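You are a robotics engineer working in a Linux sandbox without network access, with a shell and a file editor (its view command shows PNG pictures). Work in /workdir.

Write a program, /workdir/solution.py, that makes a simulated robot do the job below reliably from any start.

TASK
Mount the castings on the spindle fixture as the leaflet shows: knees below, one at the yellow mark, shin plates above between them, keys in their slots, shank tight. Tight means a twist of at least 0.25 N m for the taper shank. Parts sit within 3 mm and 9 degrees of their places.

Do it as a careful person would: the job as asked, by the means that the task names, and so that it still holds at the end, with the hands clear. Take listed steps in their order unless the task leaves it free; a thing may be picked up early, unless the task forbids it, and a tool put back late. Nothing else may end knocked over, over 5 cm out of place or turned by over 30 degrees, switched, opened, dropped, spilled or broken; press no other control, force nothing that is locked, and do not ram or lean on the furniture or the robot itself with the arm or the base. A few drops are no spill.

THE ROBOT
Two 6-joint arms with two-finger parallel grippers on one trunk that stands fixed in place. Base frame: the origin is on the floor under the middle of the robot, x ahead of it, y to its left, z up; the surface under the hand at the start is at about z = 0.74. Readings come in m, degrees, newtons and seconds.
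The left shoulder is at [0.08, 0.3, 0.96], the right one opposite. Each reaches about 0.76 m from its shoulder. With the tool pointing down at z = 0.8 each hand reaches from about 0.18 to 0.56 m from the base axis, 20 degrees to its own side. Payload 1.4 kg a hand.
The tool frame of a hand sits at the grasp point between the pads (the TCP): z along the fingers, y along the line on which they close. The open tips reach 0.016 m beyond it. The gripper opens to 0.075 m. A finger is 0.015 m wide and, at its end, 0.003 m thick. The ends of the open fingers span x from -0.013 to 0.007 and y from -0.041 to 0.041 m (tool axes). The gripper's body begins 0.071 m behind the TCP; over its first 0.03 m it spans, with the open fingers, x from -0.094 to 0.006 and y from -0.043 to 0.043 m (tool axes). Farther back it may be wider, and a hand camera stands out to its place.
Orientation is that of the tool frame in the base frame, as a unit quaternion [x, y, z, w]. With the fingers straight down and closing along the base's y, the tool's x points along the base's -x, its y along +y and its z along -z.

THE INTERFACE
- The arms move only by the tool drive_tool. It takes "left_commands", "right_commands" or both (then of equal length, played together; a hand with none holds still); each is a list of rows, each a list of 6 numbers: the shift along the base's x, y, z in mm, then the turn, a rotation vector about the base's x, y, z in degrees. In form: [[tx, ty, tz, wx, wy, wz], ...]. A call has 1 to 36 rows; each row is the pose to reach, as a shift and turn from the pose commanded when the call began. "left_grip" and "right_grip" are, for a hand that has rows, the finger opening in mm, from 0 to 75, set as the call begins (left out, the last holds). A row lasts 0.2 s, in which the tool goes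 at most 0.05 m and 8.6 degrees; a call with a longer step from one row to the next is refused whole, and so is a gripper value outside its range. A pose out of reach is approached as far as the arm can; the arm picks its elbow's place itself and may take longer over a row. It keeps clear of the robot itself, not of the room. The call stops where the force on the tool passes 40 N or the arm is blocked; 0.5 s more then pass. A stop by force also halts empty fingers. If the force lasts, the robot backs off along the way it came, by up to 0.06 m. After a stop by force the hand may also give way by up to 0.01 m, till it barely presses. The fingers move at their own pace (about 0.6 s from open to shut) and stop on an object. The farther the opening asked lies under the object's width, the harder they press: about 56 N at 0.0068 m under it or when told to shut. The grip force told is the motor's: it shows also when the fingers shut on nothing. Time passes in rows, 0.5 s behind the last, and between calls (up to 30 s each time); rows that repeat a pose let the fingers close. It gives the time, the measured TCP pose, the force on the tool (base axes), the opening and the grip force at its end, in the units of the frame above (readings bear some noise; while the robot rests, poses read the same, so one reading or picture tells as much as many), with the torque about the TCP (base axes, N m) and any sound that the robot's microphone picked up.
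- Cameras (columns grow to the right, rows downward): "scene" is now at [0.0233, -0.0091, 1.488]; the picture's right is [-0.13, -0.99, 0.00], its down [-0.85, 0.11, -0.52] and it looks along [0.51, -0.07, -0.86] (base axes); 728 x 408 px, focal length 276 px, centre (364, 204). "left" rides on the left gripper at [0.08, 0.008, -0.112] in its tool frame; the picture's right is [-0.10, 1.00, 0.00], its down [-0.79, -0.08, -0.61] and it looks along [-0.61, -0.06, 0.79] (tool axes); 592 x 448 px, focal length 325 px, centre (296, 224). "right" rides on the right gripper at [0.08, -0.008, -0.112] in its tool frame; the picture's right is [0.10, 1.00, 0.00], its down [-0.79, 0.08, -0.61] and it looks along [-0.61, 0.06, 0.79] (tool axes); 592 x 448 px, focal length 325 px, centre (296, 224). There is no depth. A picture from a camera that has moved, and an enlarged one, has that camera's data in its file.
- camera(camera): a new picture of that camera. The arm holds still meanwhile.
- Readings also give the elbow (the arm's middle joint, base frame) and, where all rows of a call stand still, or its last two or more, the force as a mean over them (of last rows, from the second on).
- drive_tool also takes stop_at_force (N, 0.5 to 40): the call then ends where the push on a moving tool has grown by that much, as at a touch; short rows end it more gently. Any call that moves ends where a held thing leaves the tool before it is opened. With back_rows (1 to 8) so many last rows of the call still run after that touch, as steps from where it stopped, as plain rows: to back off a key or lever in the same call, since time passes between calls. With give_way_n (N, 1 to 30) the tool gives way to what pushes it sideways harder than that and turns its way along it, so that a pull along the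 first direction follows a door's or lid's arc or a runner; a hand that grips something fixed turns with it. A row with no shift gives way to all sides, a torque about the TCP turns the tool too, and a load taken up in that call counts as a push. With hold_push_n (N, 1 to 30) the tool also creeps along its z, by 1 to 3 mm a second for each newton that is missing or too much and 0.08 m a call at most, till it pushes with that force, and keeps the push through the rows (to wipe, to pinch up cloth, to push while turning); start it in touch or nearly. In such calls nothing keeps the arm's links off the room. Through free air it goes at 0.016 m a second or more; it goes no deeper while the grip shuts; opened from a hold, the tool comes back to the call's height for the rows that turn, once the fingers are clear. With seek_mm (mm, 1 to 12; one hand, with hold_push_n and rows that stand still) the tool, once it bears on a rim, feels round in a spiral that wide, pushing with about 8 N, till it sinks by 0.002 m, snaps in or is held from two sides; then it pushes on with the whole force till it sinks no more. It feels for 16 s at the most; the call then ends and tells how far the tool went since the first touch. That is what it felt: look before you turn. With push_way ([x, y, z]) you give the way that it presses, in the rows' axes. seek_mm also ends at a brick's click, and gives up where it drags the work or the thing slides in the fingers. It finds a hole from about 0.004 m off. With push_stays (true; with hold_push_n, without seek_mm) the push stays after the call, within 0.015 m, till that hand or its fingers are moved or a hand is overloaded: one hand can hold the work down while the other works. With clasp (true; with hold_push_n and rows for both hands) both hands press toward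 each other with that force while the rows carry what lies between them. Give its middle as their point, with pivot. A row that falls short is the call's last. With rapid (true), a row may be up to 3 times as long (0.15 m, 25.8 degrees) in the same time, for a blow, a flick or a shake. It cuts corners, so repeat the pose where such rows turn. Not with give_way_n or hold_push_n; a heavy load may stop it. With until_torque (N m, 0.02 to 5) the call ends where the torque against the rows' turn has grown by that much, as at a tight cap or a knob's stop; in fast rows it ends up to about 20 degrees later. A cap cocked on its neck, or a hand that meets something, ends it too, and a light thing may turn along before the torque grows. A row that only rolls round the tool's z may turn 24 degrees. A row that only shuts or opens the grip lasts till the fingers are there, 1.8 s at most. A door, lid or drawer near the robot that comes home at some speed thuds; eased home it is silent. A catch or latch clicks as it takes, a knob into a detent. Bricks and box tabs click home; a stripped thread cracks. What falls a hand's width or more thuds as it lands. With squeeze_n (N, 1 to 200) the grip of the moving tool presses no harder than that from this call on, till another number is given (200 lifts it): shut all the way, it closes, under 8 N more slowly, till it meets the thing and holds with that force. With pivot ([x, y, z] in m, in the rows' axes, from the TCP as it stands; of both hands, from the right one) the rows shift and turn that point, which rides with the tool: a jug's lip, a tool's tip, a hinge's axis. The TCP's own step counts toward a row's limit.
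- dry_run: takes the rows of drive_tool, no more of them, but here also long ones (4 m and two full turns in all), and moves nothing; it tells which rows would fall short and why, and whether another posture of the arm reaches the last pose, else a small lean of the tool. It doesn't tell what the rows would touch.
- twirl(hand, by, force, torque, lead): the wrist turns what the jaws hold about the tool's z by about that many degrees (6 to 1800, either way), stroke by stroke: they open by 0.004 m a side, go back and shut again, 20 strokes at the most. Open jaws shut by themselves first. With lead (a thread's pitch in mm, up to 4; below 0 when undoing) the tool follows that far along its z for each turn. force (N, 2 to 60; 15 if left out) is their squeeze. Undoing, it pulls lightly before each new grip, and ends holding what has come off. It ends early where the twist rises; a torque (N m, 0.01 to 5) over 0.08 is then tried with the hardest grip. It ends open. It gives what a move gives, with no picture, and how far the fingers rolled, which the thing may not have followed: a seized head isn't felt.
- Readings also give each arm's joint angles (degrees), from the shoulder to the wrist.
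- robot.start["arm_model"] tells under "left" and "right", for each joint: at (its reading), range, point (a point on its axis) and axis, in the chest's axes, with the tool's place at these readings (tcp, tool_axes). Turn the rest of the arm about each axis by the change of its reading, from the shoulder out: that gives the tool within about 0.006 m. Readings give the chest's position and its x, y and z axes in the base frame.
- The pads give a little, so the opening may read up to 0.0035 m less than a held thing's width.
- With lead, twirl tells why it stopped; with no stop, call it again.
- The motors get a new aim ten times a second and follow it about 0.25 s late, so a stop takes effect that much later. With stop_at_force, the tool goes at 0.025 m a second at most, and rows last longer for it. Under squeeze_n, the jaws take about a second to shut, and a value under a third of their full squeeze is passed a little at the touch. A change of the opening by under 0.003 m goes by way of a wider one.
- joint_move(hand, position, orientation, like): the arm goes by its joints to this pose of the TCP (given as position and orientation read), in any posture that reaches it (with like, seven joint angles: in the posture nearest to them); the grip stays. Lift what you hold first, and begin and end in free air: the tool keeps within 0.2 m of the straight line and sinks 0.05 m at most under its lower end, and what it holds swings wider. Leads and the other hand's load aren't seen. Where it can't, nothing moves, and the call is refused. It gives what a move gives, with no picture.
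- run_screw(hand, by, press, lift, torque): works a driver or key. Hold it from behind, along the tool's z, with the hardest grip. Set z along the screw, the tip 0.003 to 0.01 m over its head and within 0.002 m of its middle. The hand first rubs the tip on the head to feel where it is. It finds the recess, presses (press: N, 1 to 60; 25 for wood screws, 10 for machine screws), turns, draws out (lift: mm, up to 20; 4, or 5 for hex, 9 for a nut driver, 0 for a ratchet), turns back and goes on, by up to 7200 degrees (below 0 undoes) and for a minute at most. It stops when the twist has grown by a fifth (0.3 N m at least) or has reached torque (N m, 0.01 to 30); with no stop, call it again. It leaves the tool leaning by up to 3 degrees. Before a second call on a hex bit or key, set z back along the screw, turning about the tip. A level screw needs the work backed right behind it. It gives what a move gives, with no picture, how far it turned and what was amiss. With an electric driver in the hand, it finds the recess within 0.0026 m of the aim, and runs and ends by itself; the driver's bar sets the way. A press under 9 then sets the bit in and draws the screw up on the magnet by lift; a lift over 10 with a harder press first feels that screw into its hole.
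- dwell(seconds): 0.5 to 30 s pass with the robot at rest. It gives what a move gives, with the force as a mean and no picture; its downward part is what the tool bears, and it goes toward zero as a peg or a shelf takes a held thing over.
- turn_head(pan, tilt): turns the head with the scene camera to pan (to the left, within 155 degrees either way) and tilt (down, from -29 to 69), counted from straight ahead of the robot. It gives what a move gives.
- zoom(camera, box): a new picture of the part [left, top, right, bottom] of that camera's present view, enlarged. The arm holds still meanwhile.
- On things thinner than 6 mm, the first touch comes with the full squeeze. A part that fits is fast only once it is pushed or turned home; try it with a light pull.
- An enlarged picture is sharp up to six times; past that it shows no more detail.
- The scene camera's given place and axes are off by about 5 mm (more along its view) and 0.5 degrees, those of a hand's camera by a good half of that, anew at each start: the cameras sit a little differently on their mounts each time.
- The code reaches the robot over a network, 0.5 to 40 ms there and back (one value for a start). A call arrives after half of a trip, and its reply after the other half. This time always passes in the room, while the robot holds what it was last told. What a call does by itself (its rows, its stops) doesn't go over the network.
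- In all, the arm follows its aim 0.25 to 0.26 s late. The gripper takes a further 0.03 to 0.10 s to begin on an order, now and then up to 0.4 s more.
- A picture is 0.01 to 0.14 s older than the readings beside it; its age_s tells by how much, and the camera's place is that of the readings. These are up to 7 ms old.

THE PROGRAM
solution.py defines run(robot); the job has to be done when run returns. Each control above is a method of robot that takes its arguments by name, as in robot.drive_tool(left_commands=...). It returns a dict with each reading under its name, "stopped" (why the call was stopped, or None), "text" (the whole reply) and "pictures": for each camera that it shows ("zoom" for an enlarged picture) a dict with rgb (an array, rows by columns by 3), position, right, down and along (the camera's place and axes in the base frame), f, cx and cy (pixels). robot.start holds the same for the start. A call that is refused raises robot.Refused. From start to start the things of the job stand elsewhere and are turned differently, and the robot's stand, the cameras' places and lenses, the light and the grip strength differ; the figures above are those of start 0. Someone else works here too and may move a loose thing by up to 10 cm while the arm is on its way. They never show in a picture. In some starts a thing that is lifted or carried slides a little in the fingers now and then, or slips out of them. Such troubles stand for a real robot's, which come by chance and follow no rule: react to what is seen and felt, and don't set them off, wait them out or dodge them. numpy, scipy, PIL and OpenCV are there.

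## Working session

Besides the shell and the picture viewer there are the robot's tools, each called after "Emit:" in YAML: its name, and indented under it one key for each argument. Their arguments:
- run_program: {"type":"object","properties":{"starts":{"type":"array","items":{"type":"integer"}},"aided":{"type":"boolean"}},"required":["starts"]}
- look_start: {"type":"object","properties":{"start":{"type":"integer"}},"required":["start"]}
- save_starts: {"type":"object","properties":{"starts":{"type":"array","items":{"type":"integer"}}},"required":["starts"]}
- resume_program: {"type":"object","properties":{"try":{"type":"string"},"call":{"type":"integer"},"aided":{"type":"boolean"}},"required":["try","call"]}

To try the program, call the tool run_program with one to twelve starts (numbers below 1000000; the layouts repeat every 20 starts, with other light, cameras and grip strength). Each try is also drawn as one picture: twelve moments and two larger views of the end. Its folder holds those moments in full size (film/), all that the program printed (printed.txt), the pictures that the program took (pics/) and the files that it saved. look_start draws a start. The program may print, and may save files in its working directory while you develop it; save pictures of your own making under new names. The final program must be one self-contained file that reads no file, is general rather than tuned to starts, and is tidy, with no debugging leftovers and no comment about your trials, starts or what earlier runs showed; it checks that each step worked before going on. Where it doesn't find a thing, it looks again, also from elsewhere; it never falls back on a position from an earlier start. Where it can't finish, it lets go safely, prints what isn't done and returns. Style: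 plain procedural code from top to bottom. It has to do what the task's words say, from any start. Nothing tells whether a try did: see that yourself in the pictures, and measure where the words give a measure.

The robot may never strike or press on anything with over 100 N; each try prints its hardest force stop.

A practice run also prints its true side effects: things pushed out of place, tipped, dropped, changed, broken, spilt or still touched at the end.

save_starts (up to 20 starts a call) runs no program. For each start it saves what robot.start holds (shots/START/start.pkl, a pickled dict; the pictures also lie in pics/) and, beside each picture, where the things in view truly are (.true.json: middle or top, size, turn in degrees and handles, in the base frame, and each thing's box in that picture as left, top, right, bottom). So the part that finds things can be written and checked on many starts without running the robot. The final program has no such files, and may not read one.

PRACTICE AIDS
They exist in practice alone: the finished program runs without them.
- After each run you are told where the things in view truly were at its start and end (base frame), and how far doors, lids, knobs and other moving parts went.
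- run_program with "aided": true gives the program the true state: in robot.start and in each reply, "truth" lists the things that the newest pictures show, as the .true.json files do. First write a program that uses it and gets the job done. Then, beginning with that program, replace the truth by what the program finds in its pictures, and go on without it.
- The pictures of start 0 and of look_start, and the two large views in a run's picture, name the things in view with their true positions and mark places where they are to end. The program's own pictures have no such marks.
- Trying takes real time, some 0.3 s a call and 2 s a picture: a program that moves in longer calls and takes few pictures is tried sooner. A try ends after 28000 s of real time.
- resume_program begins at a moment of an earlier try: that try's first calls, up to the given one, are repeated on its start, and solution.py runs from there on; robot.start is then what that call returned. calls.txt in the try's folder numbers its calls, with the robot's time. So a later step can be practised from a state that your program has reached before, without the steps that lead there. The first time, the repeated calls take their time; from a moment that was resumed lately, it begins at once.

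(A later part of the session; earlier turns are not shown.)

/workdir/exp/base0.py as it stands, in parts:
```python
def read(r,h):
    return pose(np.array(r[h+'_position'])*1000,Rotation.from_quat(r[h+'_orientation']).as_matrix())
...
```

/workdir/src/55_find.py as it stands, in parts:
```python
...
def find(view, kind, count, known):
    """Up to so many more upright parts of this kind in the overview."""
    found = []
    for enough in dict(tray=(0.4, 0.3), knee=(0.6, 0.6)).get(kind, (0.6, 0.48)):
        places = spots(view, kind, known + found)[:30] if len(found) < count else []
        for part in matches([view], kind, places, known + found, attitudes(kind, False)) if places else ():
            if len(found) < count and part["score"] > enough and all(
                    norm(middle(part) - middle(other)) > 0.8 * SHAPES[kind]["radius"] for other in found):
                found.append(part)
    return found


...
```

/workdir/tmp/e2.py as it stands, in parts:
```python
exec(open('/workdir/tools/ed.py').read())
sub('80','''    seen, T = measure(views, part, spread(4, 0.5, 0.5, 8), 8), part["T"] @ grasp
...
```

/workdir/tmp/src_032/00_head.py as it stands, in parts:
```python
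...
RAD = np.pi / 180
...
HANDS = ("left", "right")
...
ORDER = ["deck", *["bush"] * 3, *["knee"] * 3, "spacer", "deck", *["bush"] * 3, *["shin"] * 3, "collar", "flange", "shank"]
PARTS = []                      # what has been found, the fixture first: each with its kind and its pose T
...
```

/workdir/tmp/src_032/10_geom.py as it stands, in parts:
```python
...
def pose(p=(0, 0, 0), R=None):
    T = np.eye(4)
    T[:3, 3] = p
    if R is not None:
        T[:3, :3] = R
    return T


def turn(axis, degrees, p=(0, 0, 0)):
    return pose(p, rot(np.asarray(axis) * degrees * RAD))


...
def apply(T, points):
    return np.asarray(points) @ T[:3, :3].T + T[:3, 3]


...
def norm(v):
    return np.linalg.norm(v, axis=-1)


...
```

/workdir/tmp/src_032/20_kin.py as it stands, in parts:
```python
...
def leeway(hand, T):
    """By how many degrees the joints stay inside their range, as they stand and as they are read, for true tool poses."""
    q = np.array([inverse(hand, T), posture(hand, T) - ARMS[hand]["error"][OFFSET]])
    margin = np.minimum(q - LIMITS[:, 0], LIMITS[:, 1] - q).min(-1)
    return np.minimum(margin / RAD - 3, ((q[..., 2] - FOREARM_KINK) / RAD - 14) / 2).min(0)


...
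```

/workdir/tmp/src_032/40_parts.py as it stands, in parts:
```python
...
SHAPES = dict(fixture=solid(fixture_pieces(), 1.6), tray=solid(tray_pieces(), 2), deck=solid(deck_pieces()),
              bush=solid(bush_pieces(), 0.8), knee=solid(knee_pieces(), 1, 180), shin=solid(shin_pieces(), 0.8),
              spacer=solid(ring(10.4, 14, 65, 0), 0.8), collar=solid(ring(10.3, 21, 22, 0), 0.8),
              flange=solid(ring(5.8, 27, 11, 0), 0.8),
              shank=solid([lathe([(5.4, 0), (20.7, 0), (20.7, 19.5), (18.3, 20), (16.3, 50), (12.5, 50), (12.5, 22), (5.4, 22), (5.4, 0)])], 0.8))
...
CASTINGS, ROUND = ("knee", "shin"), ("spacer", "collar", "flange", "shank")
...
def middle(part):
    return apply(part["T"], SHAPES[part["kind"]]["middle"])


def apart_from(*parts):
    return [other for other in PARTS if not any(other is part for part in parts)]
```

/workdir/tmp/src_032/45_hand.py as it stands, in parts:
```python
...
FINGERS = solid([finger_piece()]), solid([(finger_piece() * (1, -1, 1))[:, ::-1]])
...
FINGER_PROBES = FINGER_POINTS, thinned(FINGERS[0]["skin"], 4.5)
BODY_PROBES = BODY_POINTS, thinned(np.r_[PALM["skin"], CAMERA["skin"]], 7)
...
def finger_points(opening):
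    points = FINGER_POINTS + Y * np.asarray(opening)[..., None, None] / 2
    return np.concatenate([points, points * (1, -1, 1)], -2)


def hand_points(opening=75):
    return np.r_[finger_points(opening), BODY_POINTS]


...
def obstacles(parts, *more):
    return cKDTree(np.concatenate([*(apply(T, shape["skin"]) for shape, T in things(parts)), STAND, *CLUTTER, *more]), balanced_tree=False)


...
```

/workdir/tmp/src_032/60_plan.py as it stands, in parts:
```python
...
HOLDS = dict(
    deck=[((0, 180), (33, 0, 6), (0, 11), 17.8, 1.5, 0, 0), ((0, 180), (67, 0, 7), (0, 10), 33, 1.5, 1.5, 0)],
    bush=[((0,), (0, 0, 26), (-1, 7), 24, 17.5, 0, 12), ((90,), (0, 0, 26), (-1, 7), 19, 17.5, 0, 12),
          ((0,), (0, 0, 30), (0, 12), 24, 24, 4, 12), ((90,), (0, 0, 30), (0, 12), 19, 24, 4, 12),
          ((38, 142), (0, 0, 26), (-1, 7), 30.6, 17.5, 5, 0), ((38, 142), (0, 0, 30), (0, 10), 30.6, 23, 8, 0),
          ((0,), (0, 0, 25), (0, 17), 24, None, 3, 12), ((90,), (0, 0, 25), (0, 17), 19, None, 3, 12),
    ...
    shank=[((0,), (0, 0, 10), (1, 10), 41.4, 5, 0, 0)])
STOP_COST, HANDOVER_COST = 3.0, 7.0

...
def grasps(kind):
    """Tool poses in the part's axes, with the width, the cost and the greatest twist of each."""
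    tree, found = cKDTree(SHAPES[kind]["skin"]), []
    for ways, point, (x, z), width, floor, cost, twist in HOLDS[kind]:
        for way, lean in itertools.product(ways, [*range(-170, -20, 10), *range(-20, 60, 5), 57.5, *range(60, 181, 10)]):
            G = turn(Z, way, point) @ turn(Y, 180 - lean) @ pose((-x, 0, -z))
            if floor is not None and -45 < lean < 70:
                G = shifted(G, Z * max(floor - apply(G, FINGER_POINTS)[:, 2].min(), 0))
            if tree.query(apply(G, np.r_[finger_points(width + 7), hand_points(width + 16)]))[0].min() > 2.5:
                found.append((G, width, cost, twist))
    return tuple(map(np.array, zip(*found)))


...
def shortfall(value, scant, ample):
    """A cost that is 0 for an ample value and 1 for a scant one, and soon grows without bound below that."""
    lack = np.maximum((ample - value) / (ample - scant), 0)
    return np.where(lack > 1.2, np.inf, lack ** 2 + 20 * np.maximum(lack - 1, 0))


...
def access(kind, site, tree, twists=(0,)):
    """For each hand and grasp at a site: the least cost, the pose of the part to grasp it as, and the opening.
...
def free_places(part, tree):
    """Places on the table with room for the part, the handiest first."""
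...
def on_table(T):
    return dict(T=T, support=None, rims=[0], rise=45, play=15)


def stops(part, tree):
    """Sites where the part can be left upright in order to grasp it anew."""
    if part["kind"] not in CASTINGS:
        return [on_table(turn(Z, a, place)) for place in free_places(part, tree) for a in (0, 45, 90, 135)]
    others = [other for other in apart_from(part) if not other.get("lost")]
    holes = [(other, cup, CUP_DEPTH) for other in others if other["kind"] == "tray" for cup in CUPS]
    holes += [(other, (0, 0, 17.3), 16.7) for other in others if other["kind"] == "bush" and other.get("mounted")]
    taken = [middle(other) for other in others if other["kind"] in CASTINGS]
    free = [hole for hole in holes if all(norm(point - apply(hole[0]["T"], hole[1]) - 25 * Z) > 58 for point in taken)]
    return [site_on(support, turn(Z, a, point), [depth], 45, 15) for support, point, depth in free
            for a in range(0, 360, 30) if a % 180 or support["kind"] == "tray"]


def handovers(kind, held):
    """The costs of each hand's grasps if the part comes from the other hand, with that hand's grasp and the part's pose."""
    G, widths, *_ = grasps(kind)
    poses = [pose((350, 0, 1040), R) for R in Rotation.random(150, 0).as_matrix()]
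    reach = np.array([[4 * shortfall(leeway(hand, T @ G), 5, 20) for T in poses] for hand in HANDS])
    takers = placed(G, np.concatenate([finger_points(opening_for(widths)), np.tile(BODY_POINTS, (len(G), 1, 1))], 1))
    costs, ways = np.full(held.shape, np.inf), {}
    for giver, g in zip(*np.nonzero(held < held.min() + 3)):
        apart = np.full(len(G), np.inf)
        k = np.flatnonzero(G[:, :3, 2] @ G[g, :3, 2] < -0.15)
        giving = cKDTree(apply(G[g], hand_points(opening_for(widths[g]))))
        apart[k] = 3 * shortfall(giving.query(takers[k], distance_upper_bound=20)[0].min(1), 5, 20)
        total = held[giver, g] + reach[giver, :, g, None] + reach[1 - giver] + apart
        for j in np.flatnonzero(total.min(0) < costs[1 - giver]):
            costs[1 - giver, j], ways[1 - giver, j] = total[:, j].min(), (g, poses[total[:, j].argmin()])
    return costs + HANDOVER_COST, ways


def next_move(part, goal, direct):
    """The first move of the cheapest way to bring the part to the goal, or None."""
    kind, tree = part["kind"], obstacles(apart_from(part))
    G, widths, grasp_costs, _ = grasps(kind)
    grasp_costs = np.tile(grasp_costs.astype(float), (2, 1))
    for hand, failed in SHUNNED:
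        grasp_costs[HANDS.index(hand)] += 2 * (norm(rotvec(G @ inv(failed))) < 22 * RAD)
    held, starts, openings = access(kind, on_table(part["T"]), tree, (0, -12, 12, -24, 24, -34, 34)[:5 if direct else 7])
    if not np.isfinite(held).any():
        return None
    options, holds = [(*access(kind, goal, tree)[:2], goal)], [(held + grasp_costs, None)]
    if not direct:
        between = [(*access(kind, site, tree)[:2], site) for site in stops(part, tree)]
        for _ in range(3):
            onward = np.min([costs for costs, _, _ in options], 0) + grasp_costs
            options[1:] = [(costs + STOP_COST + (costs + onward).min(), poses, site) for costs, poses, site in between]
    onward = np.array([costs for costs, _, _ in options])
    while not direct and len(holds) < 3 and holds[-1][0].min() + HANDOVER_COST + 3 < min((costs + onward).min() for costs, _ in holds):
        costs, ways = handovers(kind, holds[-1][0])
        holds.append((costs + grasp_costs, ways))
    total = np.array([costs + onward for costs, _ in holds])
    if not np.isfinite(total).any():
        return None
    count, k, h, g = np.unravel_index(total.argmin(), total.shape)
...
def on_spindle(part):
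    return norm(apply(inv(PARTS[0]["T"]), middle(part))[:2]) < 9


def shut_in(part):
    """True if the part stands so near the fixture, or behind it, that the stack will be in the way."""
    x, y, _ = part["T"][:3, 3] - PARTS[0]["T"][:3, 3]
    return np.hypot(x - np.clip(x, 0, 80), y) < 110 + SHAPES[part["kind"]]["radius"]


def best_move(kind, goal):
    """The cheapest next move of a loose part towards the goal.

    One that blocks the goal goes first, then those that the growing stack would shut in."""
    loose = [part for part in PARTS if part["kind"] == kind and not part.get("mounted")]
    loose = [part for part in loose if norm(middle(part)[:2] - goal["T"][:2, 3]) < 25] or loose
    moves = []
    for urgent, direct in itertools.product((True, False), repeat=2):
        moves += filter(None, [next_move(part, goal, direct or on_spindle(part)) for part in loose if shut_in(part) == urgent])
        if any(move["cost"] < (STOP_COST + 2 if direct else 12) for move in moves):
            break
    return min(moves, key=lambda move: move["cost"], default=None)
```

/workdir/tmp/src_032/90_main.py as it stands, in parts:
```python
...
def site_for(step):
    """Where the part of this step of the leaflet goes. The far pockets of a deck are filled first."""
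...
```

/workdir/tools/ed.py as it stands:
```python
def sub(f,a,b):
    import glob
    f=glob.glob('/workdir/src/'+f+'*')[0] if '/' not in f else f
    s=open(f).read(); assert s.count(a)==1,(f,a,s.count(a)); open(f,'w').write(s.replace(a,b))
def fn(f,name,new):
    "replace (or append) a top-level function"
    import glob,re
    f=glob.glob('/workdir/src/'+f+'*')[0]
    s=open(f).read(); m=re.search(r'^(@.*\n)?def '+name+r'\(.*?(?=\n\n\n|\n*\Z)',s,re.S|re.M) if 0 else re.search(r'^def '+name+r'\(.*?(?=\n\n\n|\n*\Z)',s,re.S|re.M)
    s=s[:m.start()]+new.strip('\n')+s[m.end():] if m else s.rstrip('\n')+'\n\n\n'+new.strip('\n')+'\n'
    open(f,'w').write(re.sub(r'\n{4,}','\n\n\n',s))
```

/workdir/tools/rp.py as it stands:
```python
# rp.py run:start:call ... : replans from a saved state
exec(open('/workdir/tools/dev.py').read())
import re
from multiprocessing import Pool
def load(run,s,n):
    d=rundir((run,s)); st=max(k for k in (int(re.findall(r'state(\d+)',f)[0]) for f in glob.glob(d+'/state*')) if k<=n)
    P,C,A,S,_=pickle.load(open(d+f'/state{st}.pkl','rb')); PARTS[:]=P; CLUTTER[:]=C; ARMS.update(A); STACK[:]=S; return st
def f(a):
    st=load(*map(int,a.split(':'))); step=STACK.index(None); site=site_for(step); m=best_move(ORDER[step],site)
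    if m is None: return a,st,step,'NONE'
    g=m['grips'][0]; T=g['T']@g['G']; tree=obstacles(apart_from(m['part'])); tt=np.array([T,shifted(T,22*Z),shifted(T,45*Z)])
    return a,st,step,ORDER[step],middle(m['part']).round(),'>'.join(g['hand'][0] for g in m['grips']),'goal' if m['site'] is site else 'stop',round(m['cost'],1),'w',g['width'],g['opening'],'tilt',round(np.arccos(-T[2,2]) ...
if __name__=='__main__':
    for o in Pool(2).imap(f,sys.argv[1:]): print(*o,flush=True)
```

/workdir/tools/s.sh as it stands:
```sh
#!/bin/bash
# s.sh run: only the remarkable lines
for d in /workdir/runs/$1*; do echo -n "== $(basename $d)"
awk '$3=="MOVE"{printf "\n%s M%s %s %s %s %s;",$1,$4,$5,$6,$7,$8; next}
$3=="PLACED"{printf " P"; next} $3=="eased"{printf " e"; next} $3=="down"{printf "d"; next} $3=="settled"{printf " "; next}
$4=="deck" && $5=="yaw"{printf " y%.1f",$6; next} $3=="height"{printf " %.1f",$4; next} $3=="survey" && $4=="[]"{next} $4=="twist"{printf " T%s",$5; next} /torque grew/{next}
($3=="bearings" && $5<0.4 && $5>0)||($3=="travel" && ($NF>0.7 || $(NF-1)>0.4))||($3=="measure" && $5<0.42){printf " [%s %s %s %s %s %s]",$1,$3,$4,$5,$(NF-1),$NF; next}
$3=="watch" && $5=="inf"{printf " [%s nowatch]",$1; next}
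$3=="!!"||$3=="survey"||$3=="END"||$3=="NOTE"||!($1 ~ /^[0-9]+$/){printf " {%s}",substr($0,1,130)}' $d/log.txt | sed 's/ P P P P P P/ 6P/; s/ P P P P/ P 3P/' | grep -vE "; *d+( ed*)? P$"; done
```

```bash
cd /workdir && python3 - <<'E'
exec(open('tools/ed.py').read())
sub('55','(0.6, 0.48)','(0.6, 0.52)')
fn('60','shut_in','''
def urgency(part):
    """1 if the part stands so near the fixture that the stack will be in the way, 2 if it also stands behind it, else 0."""
    x, y, _ = part["T"][:3, 3] - PARTS[0]["T"][:3, 3]
    return (np.hypot(x - np.clip(x, 0, 80), y) < 110 + SHAPES[part["kind"]]["radius"]) * (1 + (x > 20))
''')
sub('60','''    for urgent, direct in itertools.product((True, False), repeat=2):
        moves += filter(None, [next_move(part, goal, direct or on_spindle(part)) for part in loose if shut_in(part) == urgent])
        if any(move["cost"] < (STOP_COST + 2 if direct else 12) for move in moves):''','''    for level, direct in itertools.product((2, 1, 0), (True, False)):
        moves += filter(None, [next_move(part, goal, direct or on_spindle(part)) for part in loose if urgency(part) == level])
        if any(move["cost"] < (STOP_COST + 2 if direct else 6 + 6 * level) for move in moves):''')
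E
tools/s.sh 032_start69 | cut -c1-900; ls runs/032_start69/state*; timeout 100 python3 tools/v.py 032_start69 47 2.6 480 2>&1 | head
```

```text
== 032_start69
134 M4 knee l stop 4.4; {145 292 !! drive_tool stopped in row 10 (left hand): the held thing left the tool; the commanded pose []} {147 294 NOTE failed} P P P {159 312 survey [('knee', 1)] #23} {168 324 NOTE hunt knee [563.8 138.8 773. ] 0.69 [604.2 136. 772. ] 0.16 #24}
258 M5 knee r goal 1.34; dddd P {281 559 NOTE no move knee} {289 573 survey [('knee', 1)] #46} {298 585 NOTE hunt knee [562.8 139.1 773. ] 0.71 [604.4 135.8 771.8] 0.16 #47} {298 585 NOTE no move knee} {305 609 survey [('knee', 1)] #49} {314 622 NOTE hunt knee [501.9 8.4 773. ] 0.28 [511.8 -23.2 767.5] -0.13 #50} {322 659 NOTE hunt knee [595.5 133.6 783.4] 0.66 [604.1 135.7 771.5] 0.16 #51} {322 659 NOTE no move knee} {323 683 END 6 real 1003.22 cpu 215.36}
runs/032_start69/state102.pkl
runs/032_start69/state126.pkl
runs/032_start69/state147.pkl
runs/032_start69/state191.pkl
runs/032_start69/state214.pkl
runs/032_start69/state23.pkl
runs/032_start69/state237.pkl
runs/032_start69/state258.pkl
runs/032_start69/state281.pkl
runs/032_start69/state298.pkl
runs/032_start69/state50.pkl
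runs/032_start69/state79.pkl
```

View /workdir/tmp/a.png

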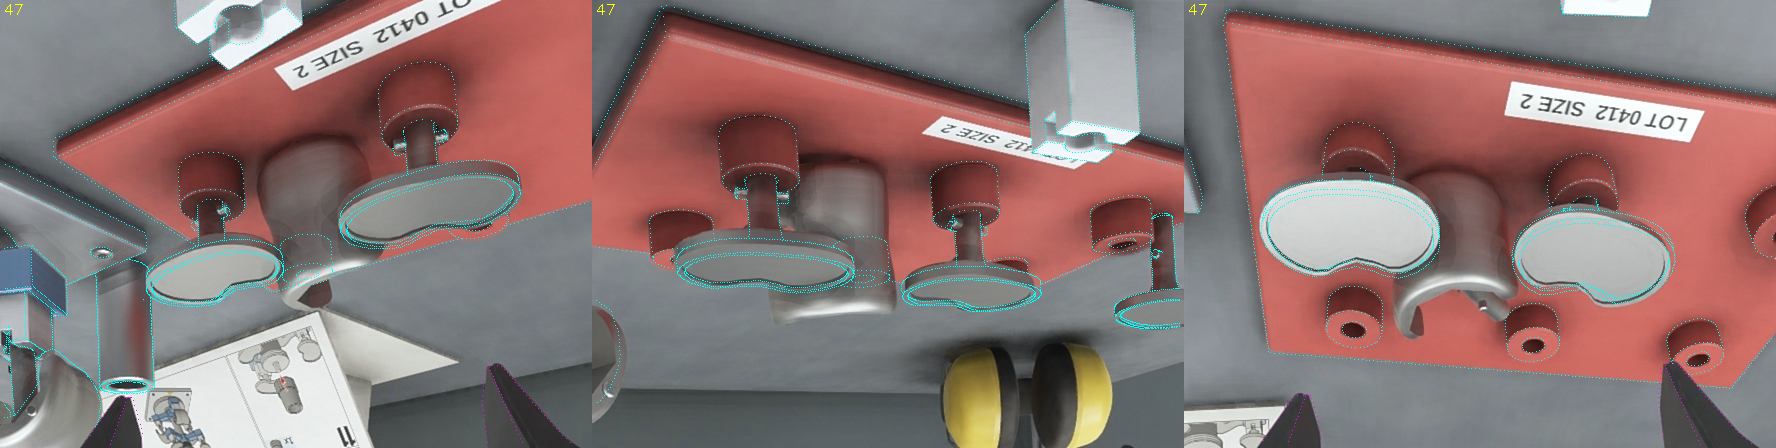

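```bash
cd /workdir && cat > tmp/t34.py <<'E'
exec(open('/workdir/tools/rp.py').read().split("if __name__")[0])
load(32,69,191); part=[p for p in PARTS if p['kind']=='knee' and p['T'][2,2]<0.5][0]
print(part['T'].round(2)); print([(p['kind'],middle(p).round().tolist()) for p in PARTS if norm(middle(p)-middle(part))<160])
STACK0=list(PARTS)
near=sorted([p for p in apart_from(part) if not p.get('mounted') and p['kind']!='tray'],key=lambda p:norm(middle(p)-middle(part)))
near=[p for p in near if p['kind']!='knee']
for drop in ([],near[:1],near[1:2],near[:2],near[:3],near[:5]):
    PARTS[:]=[p for p in STACK0 if not any(p is d for d in drop) and (p['kind']!='knee' or p is part)]
    tree=obstacles(apart_from(part)); G,W,C,_=grasps('knee')
    held,starts,op=access('knee',on_table(part['T']),tree,(0,-12,12,-24,24,-34,34)); t=time.time()
    m=next_move(part,site_for(6),False)
    print([d['kind'] for d in drop],np.isfinite(held).sum(1),(held+C).min(1),m and (round(m['cost'],1),[(g['hand'],g['width']) for g in m['grips']]),round(time.time()-t))
E
timeout 500 python3 tmp/t34.py 2>&1 | head -40
```

```text
[[  0.59   0.13  -0.79 630.34]
 [ -0.8    0.09  -0.59 155.46]
 [ -0.     0.99   0.16 766.94]
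 [  0.     0.     0.     1.  ]]
[('tray', [617.0, 177.0, 751.0]), ('spacer', [619.0, -10.0, 772.0]), ('shin', [567.0, 95.0, 771.0]), ('shin', [575.0, 180.0, 771.0]), ('shin', [586.0, 289.0, 771.0]), ('knee', [663.0, 259.0, 782.0]), ('bush', [494.0, 168.0, 757.0]), ('bush', [544.0, 6.0, 789.0]), ('knee', [604.0, 136.0, 772.0])]
[] [0 0] [inf inf] None 1
['shin'] [7 0] [1.27  inf] (np.float64(11.9), [('left', np.float64(10.0)), ('right', np.float64(50.6))]) 9
['shin'] [0 0] [inf inf] None 1
['shin', 'shin'] [7 0] [1.27  inf] (np.float64(11.9), [('left', np.float64(10.0)), ('right', np.float64(50.6))]) 12
['shin', 'shin', 'bush'] [7 0] [1.27  inf] (np.float64(11.9), [('left', np.float64(10.0)), ('right', np.float64(50.6))]) 12
['shin', 'shin', 'bush', 'spacer', 'shin'] [7 0] [1.18  inf] (np.float64(11.6), [('left', np.float64(10.0)), ('right', np.float64(50.6))]) 16
```

```bash
cd /workdir && python3 - <<'E'
exec(open('tools/ed.py').read())
sub('60','''def next_move(part, goal, direct):
    """The first move of the cheapest way to bring the part to the goal, or None."""''','''def next_move(part, goals, direct):
    """The first move of the cheapest way to bring the part to one of the goals, or None."""''')
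sub('60','tree, (0, -12, 12, -24, 24, -34, 34)[:5 if direct else 7])','tree, TWISTS[:5 if direct else 7])')
sub('60','STOP_COST, HANDOVER_COST = 3.0, 7.0','TWISTS = (0, -12, 12, -24, 24, -34, 34)\nSTOP_COST, HANDOVER_COST = 3.0, 7.0')
sub('60','''    if not np.isfinite(held).any():
        return None
    options, holds = [(*access(kind, goal, tree)[:2], goal)], [''','''    if not (goals and np.isfinite(held).any()):
        return None
    options, holds = [(*access(kind, goal, tree)[:2], goal) for goal in goals], [''')
sub('60','options[1:] = [','options[len(goals):] = [')
sub('60','next_move(part, goal, direct or','next_move(part, [goal], direct or')
sub('60','''def best_move(kind, goal):''','''def clearing_move(part):
    """A move that takes a neighbour away from a part that can't be grasped for it, or None."""
    near = [each for each in apart_from(part) if not each.get("mounted") and each["kind"] != "tray"]
    near = sorted(near, key=lambda each: norm(middle(each) - middle(part)))[:4]
    for group in itertools.chain(*(itertools.combinations(near, count) for count in (1, 2, 3))):
        if access(part["kind"], on_table(part["T"]), obstacles(apart_from(part, *group)), TWISTS)[0].min() < 8:
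            sites = [site for site in stops(group[0], obstacles(PARTS)) if not (site["support"] or {}).get("mounted")]
            least = norm((middle(group[0]) - middle(part))[:2]) + 40
            move = next_move(group[0], [site for site in sites if norm(site["T"][:2, 3] - middle(part)[:2]) > least], True)
            if move:
                return move
    return None


def best_move(kind, goal):''')
sub('60','''    return min(moves, key=lambda move: move["cost"], default=None)''','''    return min(moves or filter(None, map(clearing_move, loose)), key=lambda move: move["cost"], default=None)''')
sub('60','''    reach = np.array([[4 * shortfall(leeway(hand, T @ G), 5, 20) for T in poses] for hand in HANDS])
''','''    reach, approach = (np.array([[4 * shortfall(leeway(hand, T @ G @ pose(-back * Z)), 5, 20) for T in poses] for hand in HANDS]) for back in (0, 110))
''')
sub('60','reach[giver, :, g, None] + reach[1 - giver] + apart','reach[giver, :, g, None] + np.maximum(reach, approach)[1 - giver] + apart')
E
grep -n "next_move\|shut_in" src/* tmp/plan.py | cut -c1-140; timeout 300 python3 tools/rp.py 32:69:281 32:88:388 | head; sed -n 1,216p src/65_arm.py
```

```text
src/60_plan.py:131:def next_move(part, goals, direct):
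src/60_plan.py:181:            move = next_move(group[0], [site for site in sites if norm(site["T"][:2, 3] - middle(part)[:2]) > least], Tru
src/60_plan.py:195:        moves += filter(None, [next_move(part, [goal], direct or on_spindle(part)) for part in loose if urgency(part) == 
32:69:281 281 6 knee [575. 180. 771.] l stop 12.4 w 36.8 52.8 tilt 35 leeway [ 3.9  2.2 -1.1] gaps [[9.3, 11.1, 20.0], [16.4, 20.0, 20.0]]
32:88:388 362 11 NONE
# ---------------------------------------------------------------- where the hands truly are

def joint_terms(hand, q):
    """How each joint moves the tool, and the torque of the arm's weight on it."""
    frames, s = links(hand, q), SIDE[hand]
    axes = np.array([T[:3, :3] @ axis for T, axis in zip(frames, (Z * s, Y, Y, Y, X * s, Z * s))])
    p = np.array([T[:3, 3] for T in frames])
    centres = np.array([p[0], (p[1] + p[2]) / 2, (p[2] + p[3]) / 2, apply(frames[3], (0, 0, 55)), p[4], apply(frames[5], (5, 0, 75))])
    weights = np.array([0, 1.4, 1.0, 0.47, 0.4, 0.7]) * 9.81e-3
    torque = [-weights[j:] @ (centres[j:] - p[j]) @ np.cross(Z, axes[j]) for j in range(6)]
    return np.c_[np.cross(axes, p[6] - p[:6]), axes].T, np.array(torque)


def forget_errors(hand):
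    ARMS[hand].update(error=np.zeros(len(ERROR_SPREAD)), doubt=np.diag(ERROR_SPREAD ** 2))


def joint_errors(hand, q):
    e = ARMS[hand]["error"]
    return e[OFFSET] + e[SAG] * joint_terms(hand, q)[1] + e[BACKLASH] * ARMS[hand]["play"]


def true_pose(hand, T):
    """Where the tool is when it reads T."""
    e, q = ARMS[hand]["error"], inverse(hand, T)
    return changed(tool_at(hand, q + joint_errors(hand, q)), e[REST])


def reading_for(hand, T):
    """The reading at which the tool truly is at T, or as near as it gets."""
    q = posture(hand, changed(within_range(hand, inverse(hand, T)), -ARMS[hand]["error"][REST]))
    return within_range(hand, q - joint_errors(hand, q))


def tool(hand):
    return true_pose(hand, ARMS[hand]["read"])


def error_effect(hand):
    """How each of the errors shifts and turns the tool where it is now."""
    arm, T = ARMS[hand], tool(hand)
    J, torque = joint_terms(hand, posture(hand, T))
    base = np.eye(6)
    base[:3, 3:] = np.cross(np.eye(3), T[:3, 3] - ROOT[hand]).T
    return np.c_[J, J * torque, J * arm["play"], base, np.r_[T[:3, :3], np.zeros((3, 3))], np.eye(6)]


def reading(reply, hand):
    return pose(np.array(reply[hand + "_position"]) * 1000, Rotation.from_quat(reply[hand + "_orientation"]).as_matrix())


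def take_readings(reply, hand, path):
    """Notes where a hand got to along the path of commands; what it holds went with it."""
    arm, T = ARMS[hand], reading(reply, hand)
    q = inverse(hand, np.array([arm["read"], *path, T]))
    q[1:-1] += q[-1] - q[-2]
    step = difference(T, arm["read"])
    for change in np.diff(q if norm(step[:3]) > 8 else q[[0, -1]], axis=0):
        arm["play"] = np.clip(arm["play"] - change / (0.3 * RAD), -1, 1)
    keep = np.ones(len(ERROR_SPREAD))
    keep[REST] = 0.95 * np.exp(-norm(step[:3]) / 200 - norm(step[3:]) / 0.7)
    arm["error"] = arm["error"] * keep
    arm["doubt"] = arm["doubt"] * np.outer(keep, keep) + np.diag((1 - keep ** 2 + 1e-5) * ERROR_SPREAD ** 2)
    arm.update(read=T, opening=reply[hand + "_grip_width"] * 1000, twist=reply[hand + "_moment"][2])
    if arm["part"]:
        arm["part"]["T"] = tool(hand) @ arm["hold"]
        if arm["opening"] < 3:
            arm["part"]["lost"], arm["part"] = "dropped", None


# ---------------------------------------------------------------- moving

STIFFNESS = np.array([80, 80, 80, 10, 10, 10]) * 1000.0
FRICTION = np.array([0.22, 0.2, 0.32, 0.32, 0.32, 0.3]) * RAD


def recover(robot, reply):
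    """After a stop the commanded poses aren't known: they are set to those that are read. The stack may have been hit."""
    for hand, arm in ARMS.items():
        T = reading(reply, hand)
        arm.update(command=T, aim=T, sent=inverse(hand, T), lead=np.zeros(6))
        with contextlib.suppress(robot.Refused):
            reply = robot.joint_move(hand=hand, position=reply[hand + "_position"], orientation=reply[hand + "_orientation"],
                                     like=reply[hand + "_joint angles"])
        take_readings(reply, hand, [])
    if STACK[0]:
        STACK[0]["lost"] = True


def drive(robot, hand, commands, grip=None, **options):
    """Sends a hand along commanded poses. False if it was stopped."""
    arm, path = ARMS[hand], []
    for start, T in zip([arm["command"], *commands], commands):
        step = difference(T, start)
        count = int(max(norm(step[:3]) / 48, norm(step[3:]) / (8.4 * RAD))) + 1
        path += [changed(start, step * (k + 1) / count) for k in range(count)]
    if grip is not None:
        options[hand + "_grip"] = float(grip)
    for k in range(0, len(path), 36):
        rows = [(difference(T, arm["command"]) / (1, 1, 1, RAD, RAD, RAD)).tolist() for T in path[k:k + 36]]
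        reply = robot.drive_tool(**{hand + "_commands": rows}, **options)
        take_readings(reply, hand, path[k:k + 36])
        if reply["stopped"] or "out of reach" in reply["text"]:
            recover(robot, reply)
            return False
        arm["command"] = path[k:k + 36][-1]
    return True


def paced(poses, pace):
    """Rows through the poses, at most so many mm apart, that start and end gently."""
    steps = np.array([difference(b, a) for a, b in zip(poses, poses[1:])])
    marks = np.r_[0, np.cumsum(np.maximum(norm(steps[:, :3]) / pace, norm(steps[:, 3:]) / (7.5 * RAD)) + 1e-6)]
    count = int(marks[-1] + 2.3)
    speeds = np.minimum(1, np.minimum(np.arange(count) + 1.5, np.arange(count, 0, -1)) / 2.5)
    at = np.interp(np.cumsum(speeds) / speeds.sum() * marks[-1], marks, np.arange(len(marks))) - 1e-9
    return [changed(poses[int(a)], steps[int(a)] * (a % 1)) for a in at]


def next_command(hand, T, press):
    """The command that brings the soft joints to the reading T: ahead of their friction, and bearing the held part.

    With press, the part is also pushed straight down at its middle by so many newtons."""
    arm, q = ARMS[hand], inverse(hand, T)
    J, torque = joint_terms(hand, q)
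    arm["lead"] = np.clip(arm["lead"] + (q - arm["sent"]) / (0.75 * FRICTION), -1, 1)
    arm.update(aim=T, sent=q)
    force, lever = -press * Z, np.zeros(3)
    if arm["part"]:
        force = force + WEIGHT[arm["part"]["kind"]] * Z
        lever = T[:3, :3] @ apply(arm["hold"], SHAPES[arm["part"]["kind"]]["middle"] * Z)
    q = q + np.r_[force, np.cross(lever, force)] @ J / STIFFNESS
    return forward(hand, q + arm["lead"] * (FRICTION + abs(torque) * (0, 0.035 * RAD, 0, 0, 0, 0)))


def glide(robot, hand, poses, pace, grip=None, press=0, **options):
    """Takes the tool straight from pose to pose, by so many mm a row."""
    aims = paced([ARMS[hand]["aim"], *(reading_for(hand, changed(T, ARMS[hand]["trim"])) for T in poses)], pace)
    return drive(robot, hand, [next_command(hand, T, press) for T in aims], grip, **options)


def trim(hand, T, gain):
    """Learns from a miss of the pose T how far the tool trails its commands."""
    most = np.diag(spread(12, 15, 3, 3))
    ARMS[hand]["trim"] = np.clip(ARMS[hand]["trim"] + gain * difference(T, tool(hand)), -most, most)


def settle(robot, hand, T, within, tries):
    """Corrects the tool until it is so near to T; its height counts for less."""
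    for _ in range(tries):
        if norm(difference(T, tool(hand))[:3] * (1, 1, 0.6)) > within:
            trim(hand, T, 0.7)
            glide(robot, hand, [T], 4)


def other(hand):
    return HANDS[hand == "left"]


def arms_gap(hand, tools):
    """How far the arm keeps from the other one in each of these tool poses, up to 50 mm."""
    tree = cKDTree(arm_points(other(hand), tool(other(hand))))
    hand_gap = tree.query(placed(tools, hand_points()), distance_upper_bound=50)[0].min(-1)
    return np.minimum(hand_gap, tree.query(arm_line(hand, tools))[0].min(-1) - ARM_RADIUS).clip(max=50)


def ways_off(hand, T):
    """The posture at T, and postures by way of which the arm may leave it: above it, nearer the shoulder, or behind the tool."""
    out = unit((T[:3, 3] - ROOT[hand]) * (1, 1, 0))
    shifts = [up * Z - back * out for up, back in ((0, 0), (35, 8), (80, 20), (150, 50), (230, 110), (30, 60), (90, 130))]
    q = posture(hand, np.array([shifted(T, shift) for shift in (*shifts, 20 * Z - 70 * T[:3, 2])]))
    return np.clip(q, *LIMITS.T + ARMS[hand]["error"][OFFSET])


def route(hand, T, opening=0):
    """Tool poses on a short way to T that keeps clear of everything, and of the ends of the joints' ranges."""
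    arm, start = ARMS[hand], tool(hand)
    tree = obstacles(apart_from(arm["part"]), arm_points(other(hand), tool(other(hand))))
    load = apply(arm["hold"], thinned(SHAPES[arm["part"]["kind"]]["skin"], 9)) if arm["part"] else np.zeros((1, 3))
    vias = [ways_off(hand, end) for end in (start, T)]
    ways = [np.array([vias[0][0], a, b, vias[1][0]]) for a, b in itertools.product(*vias)]
    spans = [norm(np.diff(way, axis=0) * (450, 350, 300, 200, 170, 100)) for way in ways]
    least, best = np.inf, None
    for span, way in sorted(zip(spans, ways), key=lambda pair: pair[0].sum()):
        if span.sum() < least:
            q = np.concatenate([np.linspace(a, b, int(length / 25) + 2)[1:] for a, b, length in zip(way, way[1:], span)])
            tools = np.array([tool_at(hand, each) for each in [way[0], *q]])
            gaps = np.array([*clearances(hand, tools, max(opening, arm["opening"]), tree, 25), gap(tools, [load], tree, 25),
                             arms_gap(hand, tools) / 2, 20 + 2 * leeway(hand, tools)])
            wanted = np.minimum(*(gaps[:, [k]] + 0.3 * norm(tools[:, :3, 3] - tools[k, :3, 3]) for k in (0, -1)))
            lack = np.maximum(1 - (gaps + 1) / np.clip(wanted, 3, 25), 0)
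            cost = span.sum() + 1500 * lack.max() ** 2 + 100 * (lack ** 2).sum()
            if cost < least:
                least, best = cost, tools[1:]
                lacks = lack.max(1)  # dev
    log("travel", hand, T[:3, 3], "lack", lacks[3], lacks[:3].max())
    return best


def travel(robot, hand, T, grip=None):
    """Takes a hand through free air to T. False if it doesn't get there, or loses what it holds.

    An arm that has been nearly stretched is given time to come to rest."""
    arm, load = ARMS[hand], ARMS[hand]["part"]
    arm["trim"] = arm["trim"] / 2
    for _ in range(3):
        way = route(hand, T, grip or 0)
        arrived = glide(robot, hand, way, 24 if load else 34, grip)
        if inverse(hand, way)[:, 2].min() < 40 * RAD:
            drive(robot, hand, [arm["command"]] * 4)
        if arrived or arm["part"] is not load or norm(difference(T, tool(hand))[:3]) < 25:
            return arm["part"] is load
        glide(robot, hand, [shifted(tool(hand), 40 * Z - 30 * unit(tool(hand)[:3, 3] - ROOT[hand]))], 15)
    return False
```

```bash
cd /workdir && python3 - <<'E'
exec(open('tools/ed.py').read())
fn('60','clearing_move','''
def clearing_move(part):
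    """A move that takes a neighbour away from a part that can't be grasped for it, or None."""
    near = [each for each in apart_from(part) if not each.get("mounted") and each["kind"] not in ("tray", "knee")]
    near = sorted(near, key=lambda each: norm(middle(each) - middle(part)))[:4]
    for group in itertools.chain(*(itertools.combinations(near, count) for count in (0, 1, 2, 3))):
        if access(part["kind"], on_table(part["T"]), obstacles(apart_from(part, *group)), TWISTS)[0].min() < 8:
            sites = table_stops(group[0], obstacles(PARTS)) if group else []
            sites = [site for site in sites if norm(site["T"][:3, 3] - middle(part)) > 130]
            return next_move(group[0], sites, True) if sites else None
    return None
''')
sub('60','''def stops(part, tree):''','''def table_stops(part, tree):
    turns = range(0, 360 if part["kind"] in CASTINGS else 180, 45)
    return [on_table(turn(Z, a, place)) for place in free_places(part, tree) for a in turns]


def stops(part, tree):''')
sub('60','''        return [on_table(turn(Z, a, place)) for place in free_places(part, tree) for a in (0, 45, 90, 135)]''','''        return table_stops(part, tree)''')
sub('/workdir/tools/rp.py',"return a,st,step,ORDER[step],middle(m['part']).round(),","return a,st,step,m['part']['kind'],middle(m['part']).round(),m['end'][:3,3].round(),")
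E
timeout 300 python3 tools/rp.py 32:69:281 32:88:388 | head
```

```text
32:69:281 281 6 shin [575. 180. 771.] [372. 100. 740.] l stop 7.3 w 10.0 34.4 tilt 5 leeway [10.1  9.2  7.7] gaps [[2.6, 10.5, 20.0], [20.0, 20.0, 20.0]]
32:88:388 362 11 NONE
```

```bash
cd /workdir && cat > tmp/t35.py <<'E'
exec(open('/workdir/tools/dev.py').read())
for kind in HOLDS:
    G,W,C,_=grasps(kind); tree=cKDTree(SHAPES[kind]['skin']); bad=[]
    for g,w in zip(G,W):
        P=np.concatenate([(FINGERS[0]['skin']+Y*(w+e)/2)*(1,s,1) for s in (1,-1) for e in (7,16)]+[BODY_PROBES[1]])
        d=tree.query(apply(g,P))[0].min()
        if d<2.2: bad.append((int(w),round(np.arccos(-g[2,2])/RAD),round(d,1)))
    print(kind,len(G),len(bad),sorted(set(bad))[:40])
E
timeout 300 python3 tmp/t35.py | sed 's/np.float64//g' | cut -c1-700 | head
```

```text
deck 104 5 [(17, 5, (1.8)), (33, 30, (0.5)), (33, 70, (2.0)), (33, 100, (0.7)), (33, 150, (2.1))]
bush 540 0 []
knee 498 16 [(10, 50, (1.1)), (10, 60, (1.9)), (10, 60, (2.2)), (10, 100, (1.5)), (10, 100, (1.7)), (10, 100, (2.1)), (10, 100, (2.2)), (10, 120, (2.1)), (10, 150, (0.5)), (10, 150, (1.1)), (10, 160, (1.4)), (10, 160, (1.6))]
shin 342 38 [(10, 0, (0.3)), (10, 0, (0.5)), (10, 5, (0.5)), (10, 10, (0.4)), (10, 10, (0.5)), (10, 10, (0.7)), (10, 15, (0.3)), (10, 15, (0.4)), (10, 15, (0.5)), (10, 15, (0.6)), (10, 20, (0.4)), (10, 20, (0.5)), (10, 20, (0.7)), (10, 50, (1.1)), (10, 50, (1.3)), (10, 50, (2.1)), (10, 60, (1.9)), (10, 60, (2.2)), (10, 100, (2.1)), (10, 100, (2.2)), (10, 120, (2.1)), (10, 150, (0.5)), (10, 150, (1.1)), (10, 160, (1.4)), (10, 160, (1.6))]
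spacer 90 0 []
collar 45 0 []
flange 45 0 []
shank 45 0 []
```

```bash
cd /workdir && python3 - <<'E'
exec(open('tools/ed.py').read())
sub('60','''            if tree.query(apply(G, np.r_[finger_points(width + 7), hand_points(width + 16)]))[0].min() > 2.5:''','''            if tree.query(apply(G, probes), distance_upper_bound=3)[0].min() > 2.2:''')
sub('60','''        for way, lean in itertools.product(ways, [*range(-170''','''        probes = np.concatenate([BODY_PROBES[1], *((FINGER_PROBES[1] + Y * (width / 2 + room)) * (1, side, 1) for room in (3.5, 8) for side in (1, -1))])
        for way, lean in itertools.product(ways, [*range(-170''')
E
time timeout 300 python3 tmp/t35.py | sed 's/np.float64//g' | cut -c1-400 | head -4;  timeout 300 python3 tools/rp.py 32:69:281  | head; cat src/50_vision.py | sed -n 1,170p
```

```text
deck 105 5 [(17, 5, (1.8)), (17, 10, (1.8)), (17, 30, (1.9)), (17, 50, (1.1)), (33, 150, (2.1))]
bush 540 0 []
knee 501 14 [(10, 70, (2.1)), (10, 80, (2.1)), (10, 100, (1.7)), (10, 100, (2.1)), (10, 100, (2.2)), (10, 110, (1.8)), (10, 120, (1.6)), (10, 120, (1.9)), (10, 130, (1.7)), (10, 130, (2.1)), (10, 170, (1.9)), (10, 170, (2.2)), (10, 180, (1.8)), (10, 180, (2.0))]
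shin 322 13 [(10, 70, (2.1)), (10, 80, (2.1)), (10, 100, (2.1)), (10, 100, (2.2)), (10, 110, (1.8)), (10, 120, (1.6)), (10, 120, (1.9)), (10, 130, (1.7)), (10, 130, (2.1)), (10, 170, (1.9)), (10, 170, (2.2)), (10, 180, (1.8)), (10, 180, (2.0))]
32:69:281 281 6 shin [575. 180. 771.] [372. 100. 740.] l stop 9.2 w 36.8 52.8 tilt 15 leeway [ 3.8  2.3 -0.6] gaps [[5.2, 4.2, 19.3], [20.0, 20.0, 20.0]]
# ---------------------------------------------------------------- matching shapes to pictures

def project(view, points):
    c = apply(inv(view["T"]), points)
    return view["centre"] + view["f"] * c[..., :2] / np.maximum(c[..., 2:], 1)


def inside(view, pixels, margin=3):
    return ((pixels > margin) & (pixels < np.array(view["rgb"].shape[1::-1]) - 1 - margin)).all(-1)


def hidden(eye, points, things):
    """Which points lie behind one of the things, each a shape and its pose."""
    out = np.zeros(len(points), bool)
    for shape, T in things:
        e = apply(inv(T), eye)
        rays, to_middle = (points - eye) @ T[:3, :3], shape["middle"] - e
        reach = norm(rays)
        ahead = np.clip(rays @ to_middle / reach, 0, reach)
        near = np.flatnonzero(~out & (norm(rays * (ahead / reach)[:, None] - to_middle) < shape["radius"]))
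        if len(near):
            faces = shape["faces"] - e
            cones = np.linalg.inv(faces[(faces[:, 0] * shape["normal"]).sum(1) < -0.01]).astype("f4")
            rays = (rays * (1 - 0.7 / reach)[:, None])[near].astype("f4")
            a, b, c = (rays @ cones[:, :, k].T for k in range(3))
            out[near] = ((np.minimum(np.minimum(a, b), c) > 1e-4) & (a + b + c > 1)).any(1)
    return out


def outline(view, things, others=(), most=700):
    """Points and directions of those edges of the things that show in the view."""
    eye, points, ways = view["T"][:3, 3], [], []
    for shape, T in things:
        rays = apply(inv(T), eye) - shape["points"]
        one, other = np.einsum("ij,ij->i", rays, shape["one"]) > 0, np.einsum("ij,ij->i", rays, shape["other"]) > 0
        shows = (one != other) | (shape["sharp"] & one)
        points.append(apply(T, shape["points"][shows]))
        ways.append(shape["way"][shows] @ T[:3, :3].T)
    points, ways = np.concatenate(points), np.concatenate(ways)
    keep = np.flatnonzero(inside(view, project(view, points)) & (abs((unit(points - eye) * ways).sum(1)) < 0.97))
    keep = np.random.default_rng(0).permutation(keep)[:most * 2]
    keep = keep[~hidden(eye, points[keep], [*things, *others])][:most]
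    return points[keep], ways[keep]


def across(view, points, ways):
    """Pixels of edge points, and the unit normals of their edges in the picture."""
    pixels = project(view, points)
    return pixels, unit(project(view, points + 0.1 * ways) - pixels)[..., ::-1] * (1, -1)


def reduced(view, level):
    """The view at half its size for each level, with its gradients."""
    if level not in view["levels"]:
        rgb = np.sqrt(view["rgb"].astype("f4") + 10) * 21
        for _ in range(level):
            rgb = cv2.pyrDown(rgb)
        rgb = cv2.GaussianBlur(rgb, (0, 0), 0.5 if level else 0.9)
        gx, gy = cv2.Scharr(rgb, -1, 1, 0) / 32, cv2.Scharr(rgb, -1, 0, 1) / 32
        best = (gx ** 2 + gy ** 2).argmax(2)[..., None]
        slope = np.concatenate([np.take_along_axis(g, best, 2) for g in (gx, gy)], 2)
        view["levels"][level] = dict(rgb=rgb, slope=slope, f=view["f"] / 2 ** level, centre=view["centre"] / 2 ** level)
    view["levels"][level].update(T=view["T"], hands=view["hands"])
    return view["levels"][level]


def level_for(view, point, mm_a_pixel):
    return int(np.clip(np.round(np.log2(mm_a_pixel * view["f"] / norm(point - view["T"][:3, 3]))), 0, 3))


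def edge_offsets(view, pixels, normals, span):
    """How far along each normal the picture has edges, and how clear these are."""
    steps = np.arange(-span - 3, span + 4)
    at = (pixels[:, None] + normals[:, None] * steps[:, None]).astype("f4")
    tangent = (normals[:, None, ::-1] * (1.5, -1.5)).astype("f4")
    g = sum(cv2.remap(view["slope"], at + k * tangent, None, cv2.INTER_LINEAR) for k in (-1, 0, 1)) / 3
    m = abs((g * normals[:, None]).sum(2))
    left, mid, right = m[:, 2:-4], m[:, 3:-3], m[:, 4:-2]
    rise = np.maximum(mid - np.minimum(m[:, :-6], m[:, 6:]) - 0.3, 0)
    peak = (mid > left) & (mid >= right) & (mid > 0.92 * norm(g[:, 3:-3]))
    offsets = steps[3:-3] + peak * 0.5 * (right - left) / np.maximum(2 * mid - left - right, 1e-6)
    return offsets, peak * rise / (rise + 0.8)


def moved(D, things):
    return [(shape, D @ T) for shape, T in things]


def align(views, things, doubt, others=(), centre=None, scales=(0.8, 0.35, 0.15), first=np.zeros(6)):
    """Moves the things as one, within the doubt, until their edges lie on those of the views.

    Gives the motion, the share of the edges that were found, and how firmly they fix the motion.
    Outlines may look a little swollen or shrunk: that is a seventh unknown beside the motion."""
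    centre = apply(things[-1][1], things[-1][0]["middle"]) if centre is None else centre
    doubt = block_diag(doubt, 0.25)
    amount, share, firm = np.r_[first, 0], 0.0, np.zeros((7, 7))
    for scale in scales:
        change, found = doubt[:6] @ amount, []
        for full in views:
            view = reduced(full, level_for(full, centre, scale))
            points, ways = outline(view, moved(about(centre, change), things), [*others, *view["hands"]])
            if len(points) > 8:
                pixels, normals = across(view, points, ways)
                pull = np.stack([((project(view, points + 0.01 * e) - pixels) * normals).sum(1) * 100 for e in (X, Y, Z)], 1)
                trust = 1 / (0.3 ** 2 + (0.12 * norm(pull)) ** 2) / max(len(points) / 40, 4)
                arms = points - centre - change[:3]
                found.append((np.c_[pull, np.cross(arms, pull), (arms * pull).sum(1) / norm(points.std(0))], trust,
                              *edge_offsets(view, pixels, normals, 5)))
        if not found:
            break
        J, trust, offsets, clear = map(np.concatenate, zip(*found))
        A, first = J @ doubt, amount
        for width in (2.5, 2.0, 1.6, 1.3, 1.0, 1.0, 0.8, 0.8, 0.8):
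            votes = clear * np.exp(-0.5 * ((offsets - (A @ (amount - first))[:, None]) / width) ** 2)
            total = votes.sum(1) + 1e-9
            weight = trust * total / (total + 0.15)
            aim = (votes * offsets).sum(1) / total + A @ first
            amount = np.linalg.solve((A.T * weight) @ A + np.eye(len(amount)), A.T @ (weight * aim))
        share = (clear * np.exp(-0.5 * ((offsets - (A @ (amount - first))[:, None]) / 1.3) ** 2)).max(1).mean()
        firm = (J.T * weight) @ J
    return about(centre, doubt[:6] @ amount), share, (firm - np.outer(firm[6], firm[6]) / (firm[6, 6] + 16))[:6, :6]


def edge_maps(view):
    """For eight directions, how near each pixel is to an edge of that direction."""
    if "maps" not in view:
        gx, gy = view["slope"][..., 0], view["slope"][..., 1]
        size = np.hypot(gx, gy)
        rise = np.maximum(size - 0.7 * cv2.morphologyEx(size, cv2.MORPH_OPEN, np.ones((5, 5))) - 0.3, 0)
        clear = (cv2.Canny((gx * 20).astype("i2"), (gy * 20).astype("i2"), 12, 24, L2gradient=True) > 0) * rise / (rise + 1.2)
        angle = np.arctan2(gy, gx) * 8 / np.pi
        maps = []
        for k in range(8):
            ridge = (clear * (abs((angle - k + 4) % 8 - 4) < 0.95)).astype("f4")
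            rings = [cv2.dilate(ridge, cv2.getStructuringElement(cv2.MORPH_ELLIPSE, (n, n))) for n in (3, 5)]
            maps.append(0.2 * ridge + 0.4 * rings[0] + 0.4 * rings[1])
        view["maps"] = np.pad(maps, ((0, 0), (1, 1), (1, 1)))
    return view["maps"]


def edge_scores(view, points, ways, shifts):
    """The share of the edge points that the view shows, for each of the shifts in space."""
    maps = edge_maps(view)
    pixels, normals = across(view, points, ways)
    k = np.round(np.arctan2(normals[:, 1], normals[:, 0]) * 8 / np.pi).astype(int) % 8
    p, s = apply(inv(view["T"]), points).astype("f4"), (shifts @ view["T"][:3, :3]).astype("f4")
    depth = np.maximum(p[:, 2] + s[:, 2:], 1) / np.float32(view["f"])
    u, v = (np.clip((p[:, i] + s[:, i:i + 1]) / depth + np.float32(view["centre"][i] + 1.5), 0, maps.shape[2 - i] - 1).astype("i4")
            for i in (0, 1))
    return maps[k, v, u].mean(1)


def grid(reach, step, axes=(X, Y)):
    k = np.arange(-int(reach / step), int(reach / step) + 1) * step
    shifts = np.stack(np.meshgrid(k, k), -1).reshape(-1, 2)
    return shifts[norm(shifts) <= reach] @ np.array(axes)


def search(view, things, reach, others=(), level=False):
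    """The shift, across the view or level, that best lays the things on the view's edges, and its score."""
    points, ways = outline(view, things, others, 120 if level else 400)
    if len(points) < 12:
        return np.eye(4), 0.0
    ray = points.mean(0) - view["T"][:3, 3]
    right = unit(np.cross(view["T"][:3, 1], ray))
    shifts = grid(reach, 1.5 * norm(ray) / view["f"], (X, Y) if level else (right, np.cross(unit(ray), right)))
    scores = edge_scores(view, points, ways, shifts)
    best = np.argmax(scores * (1 - 0.12 * (norm(shifts) / reach) ** 2))
    return pose(shifts[best]), scores[best]
real	0m6.373s
user	0m6.298s
sys	0m0.063s
```

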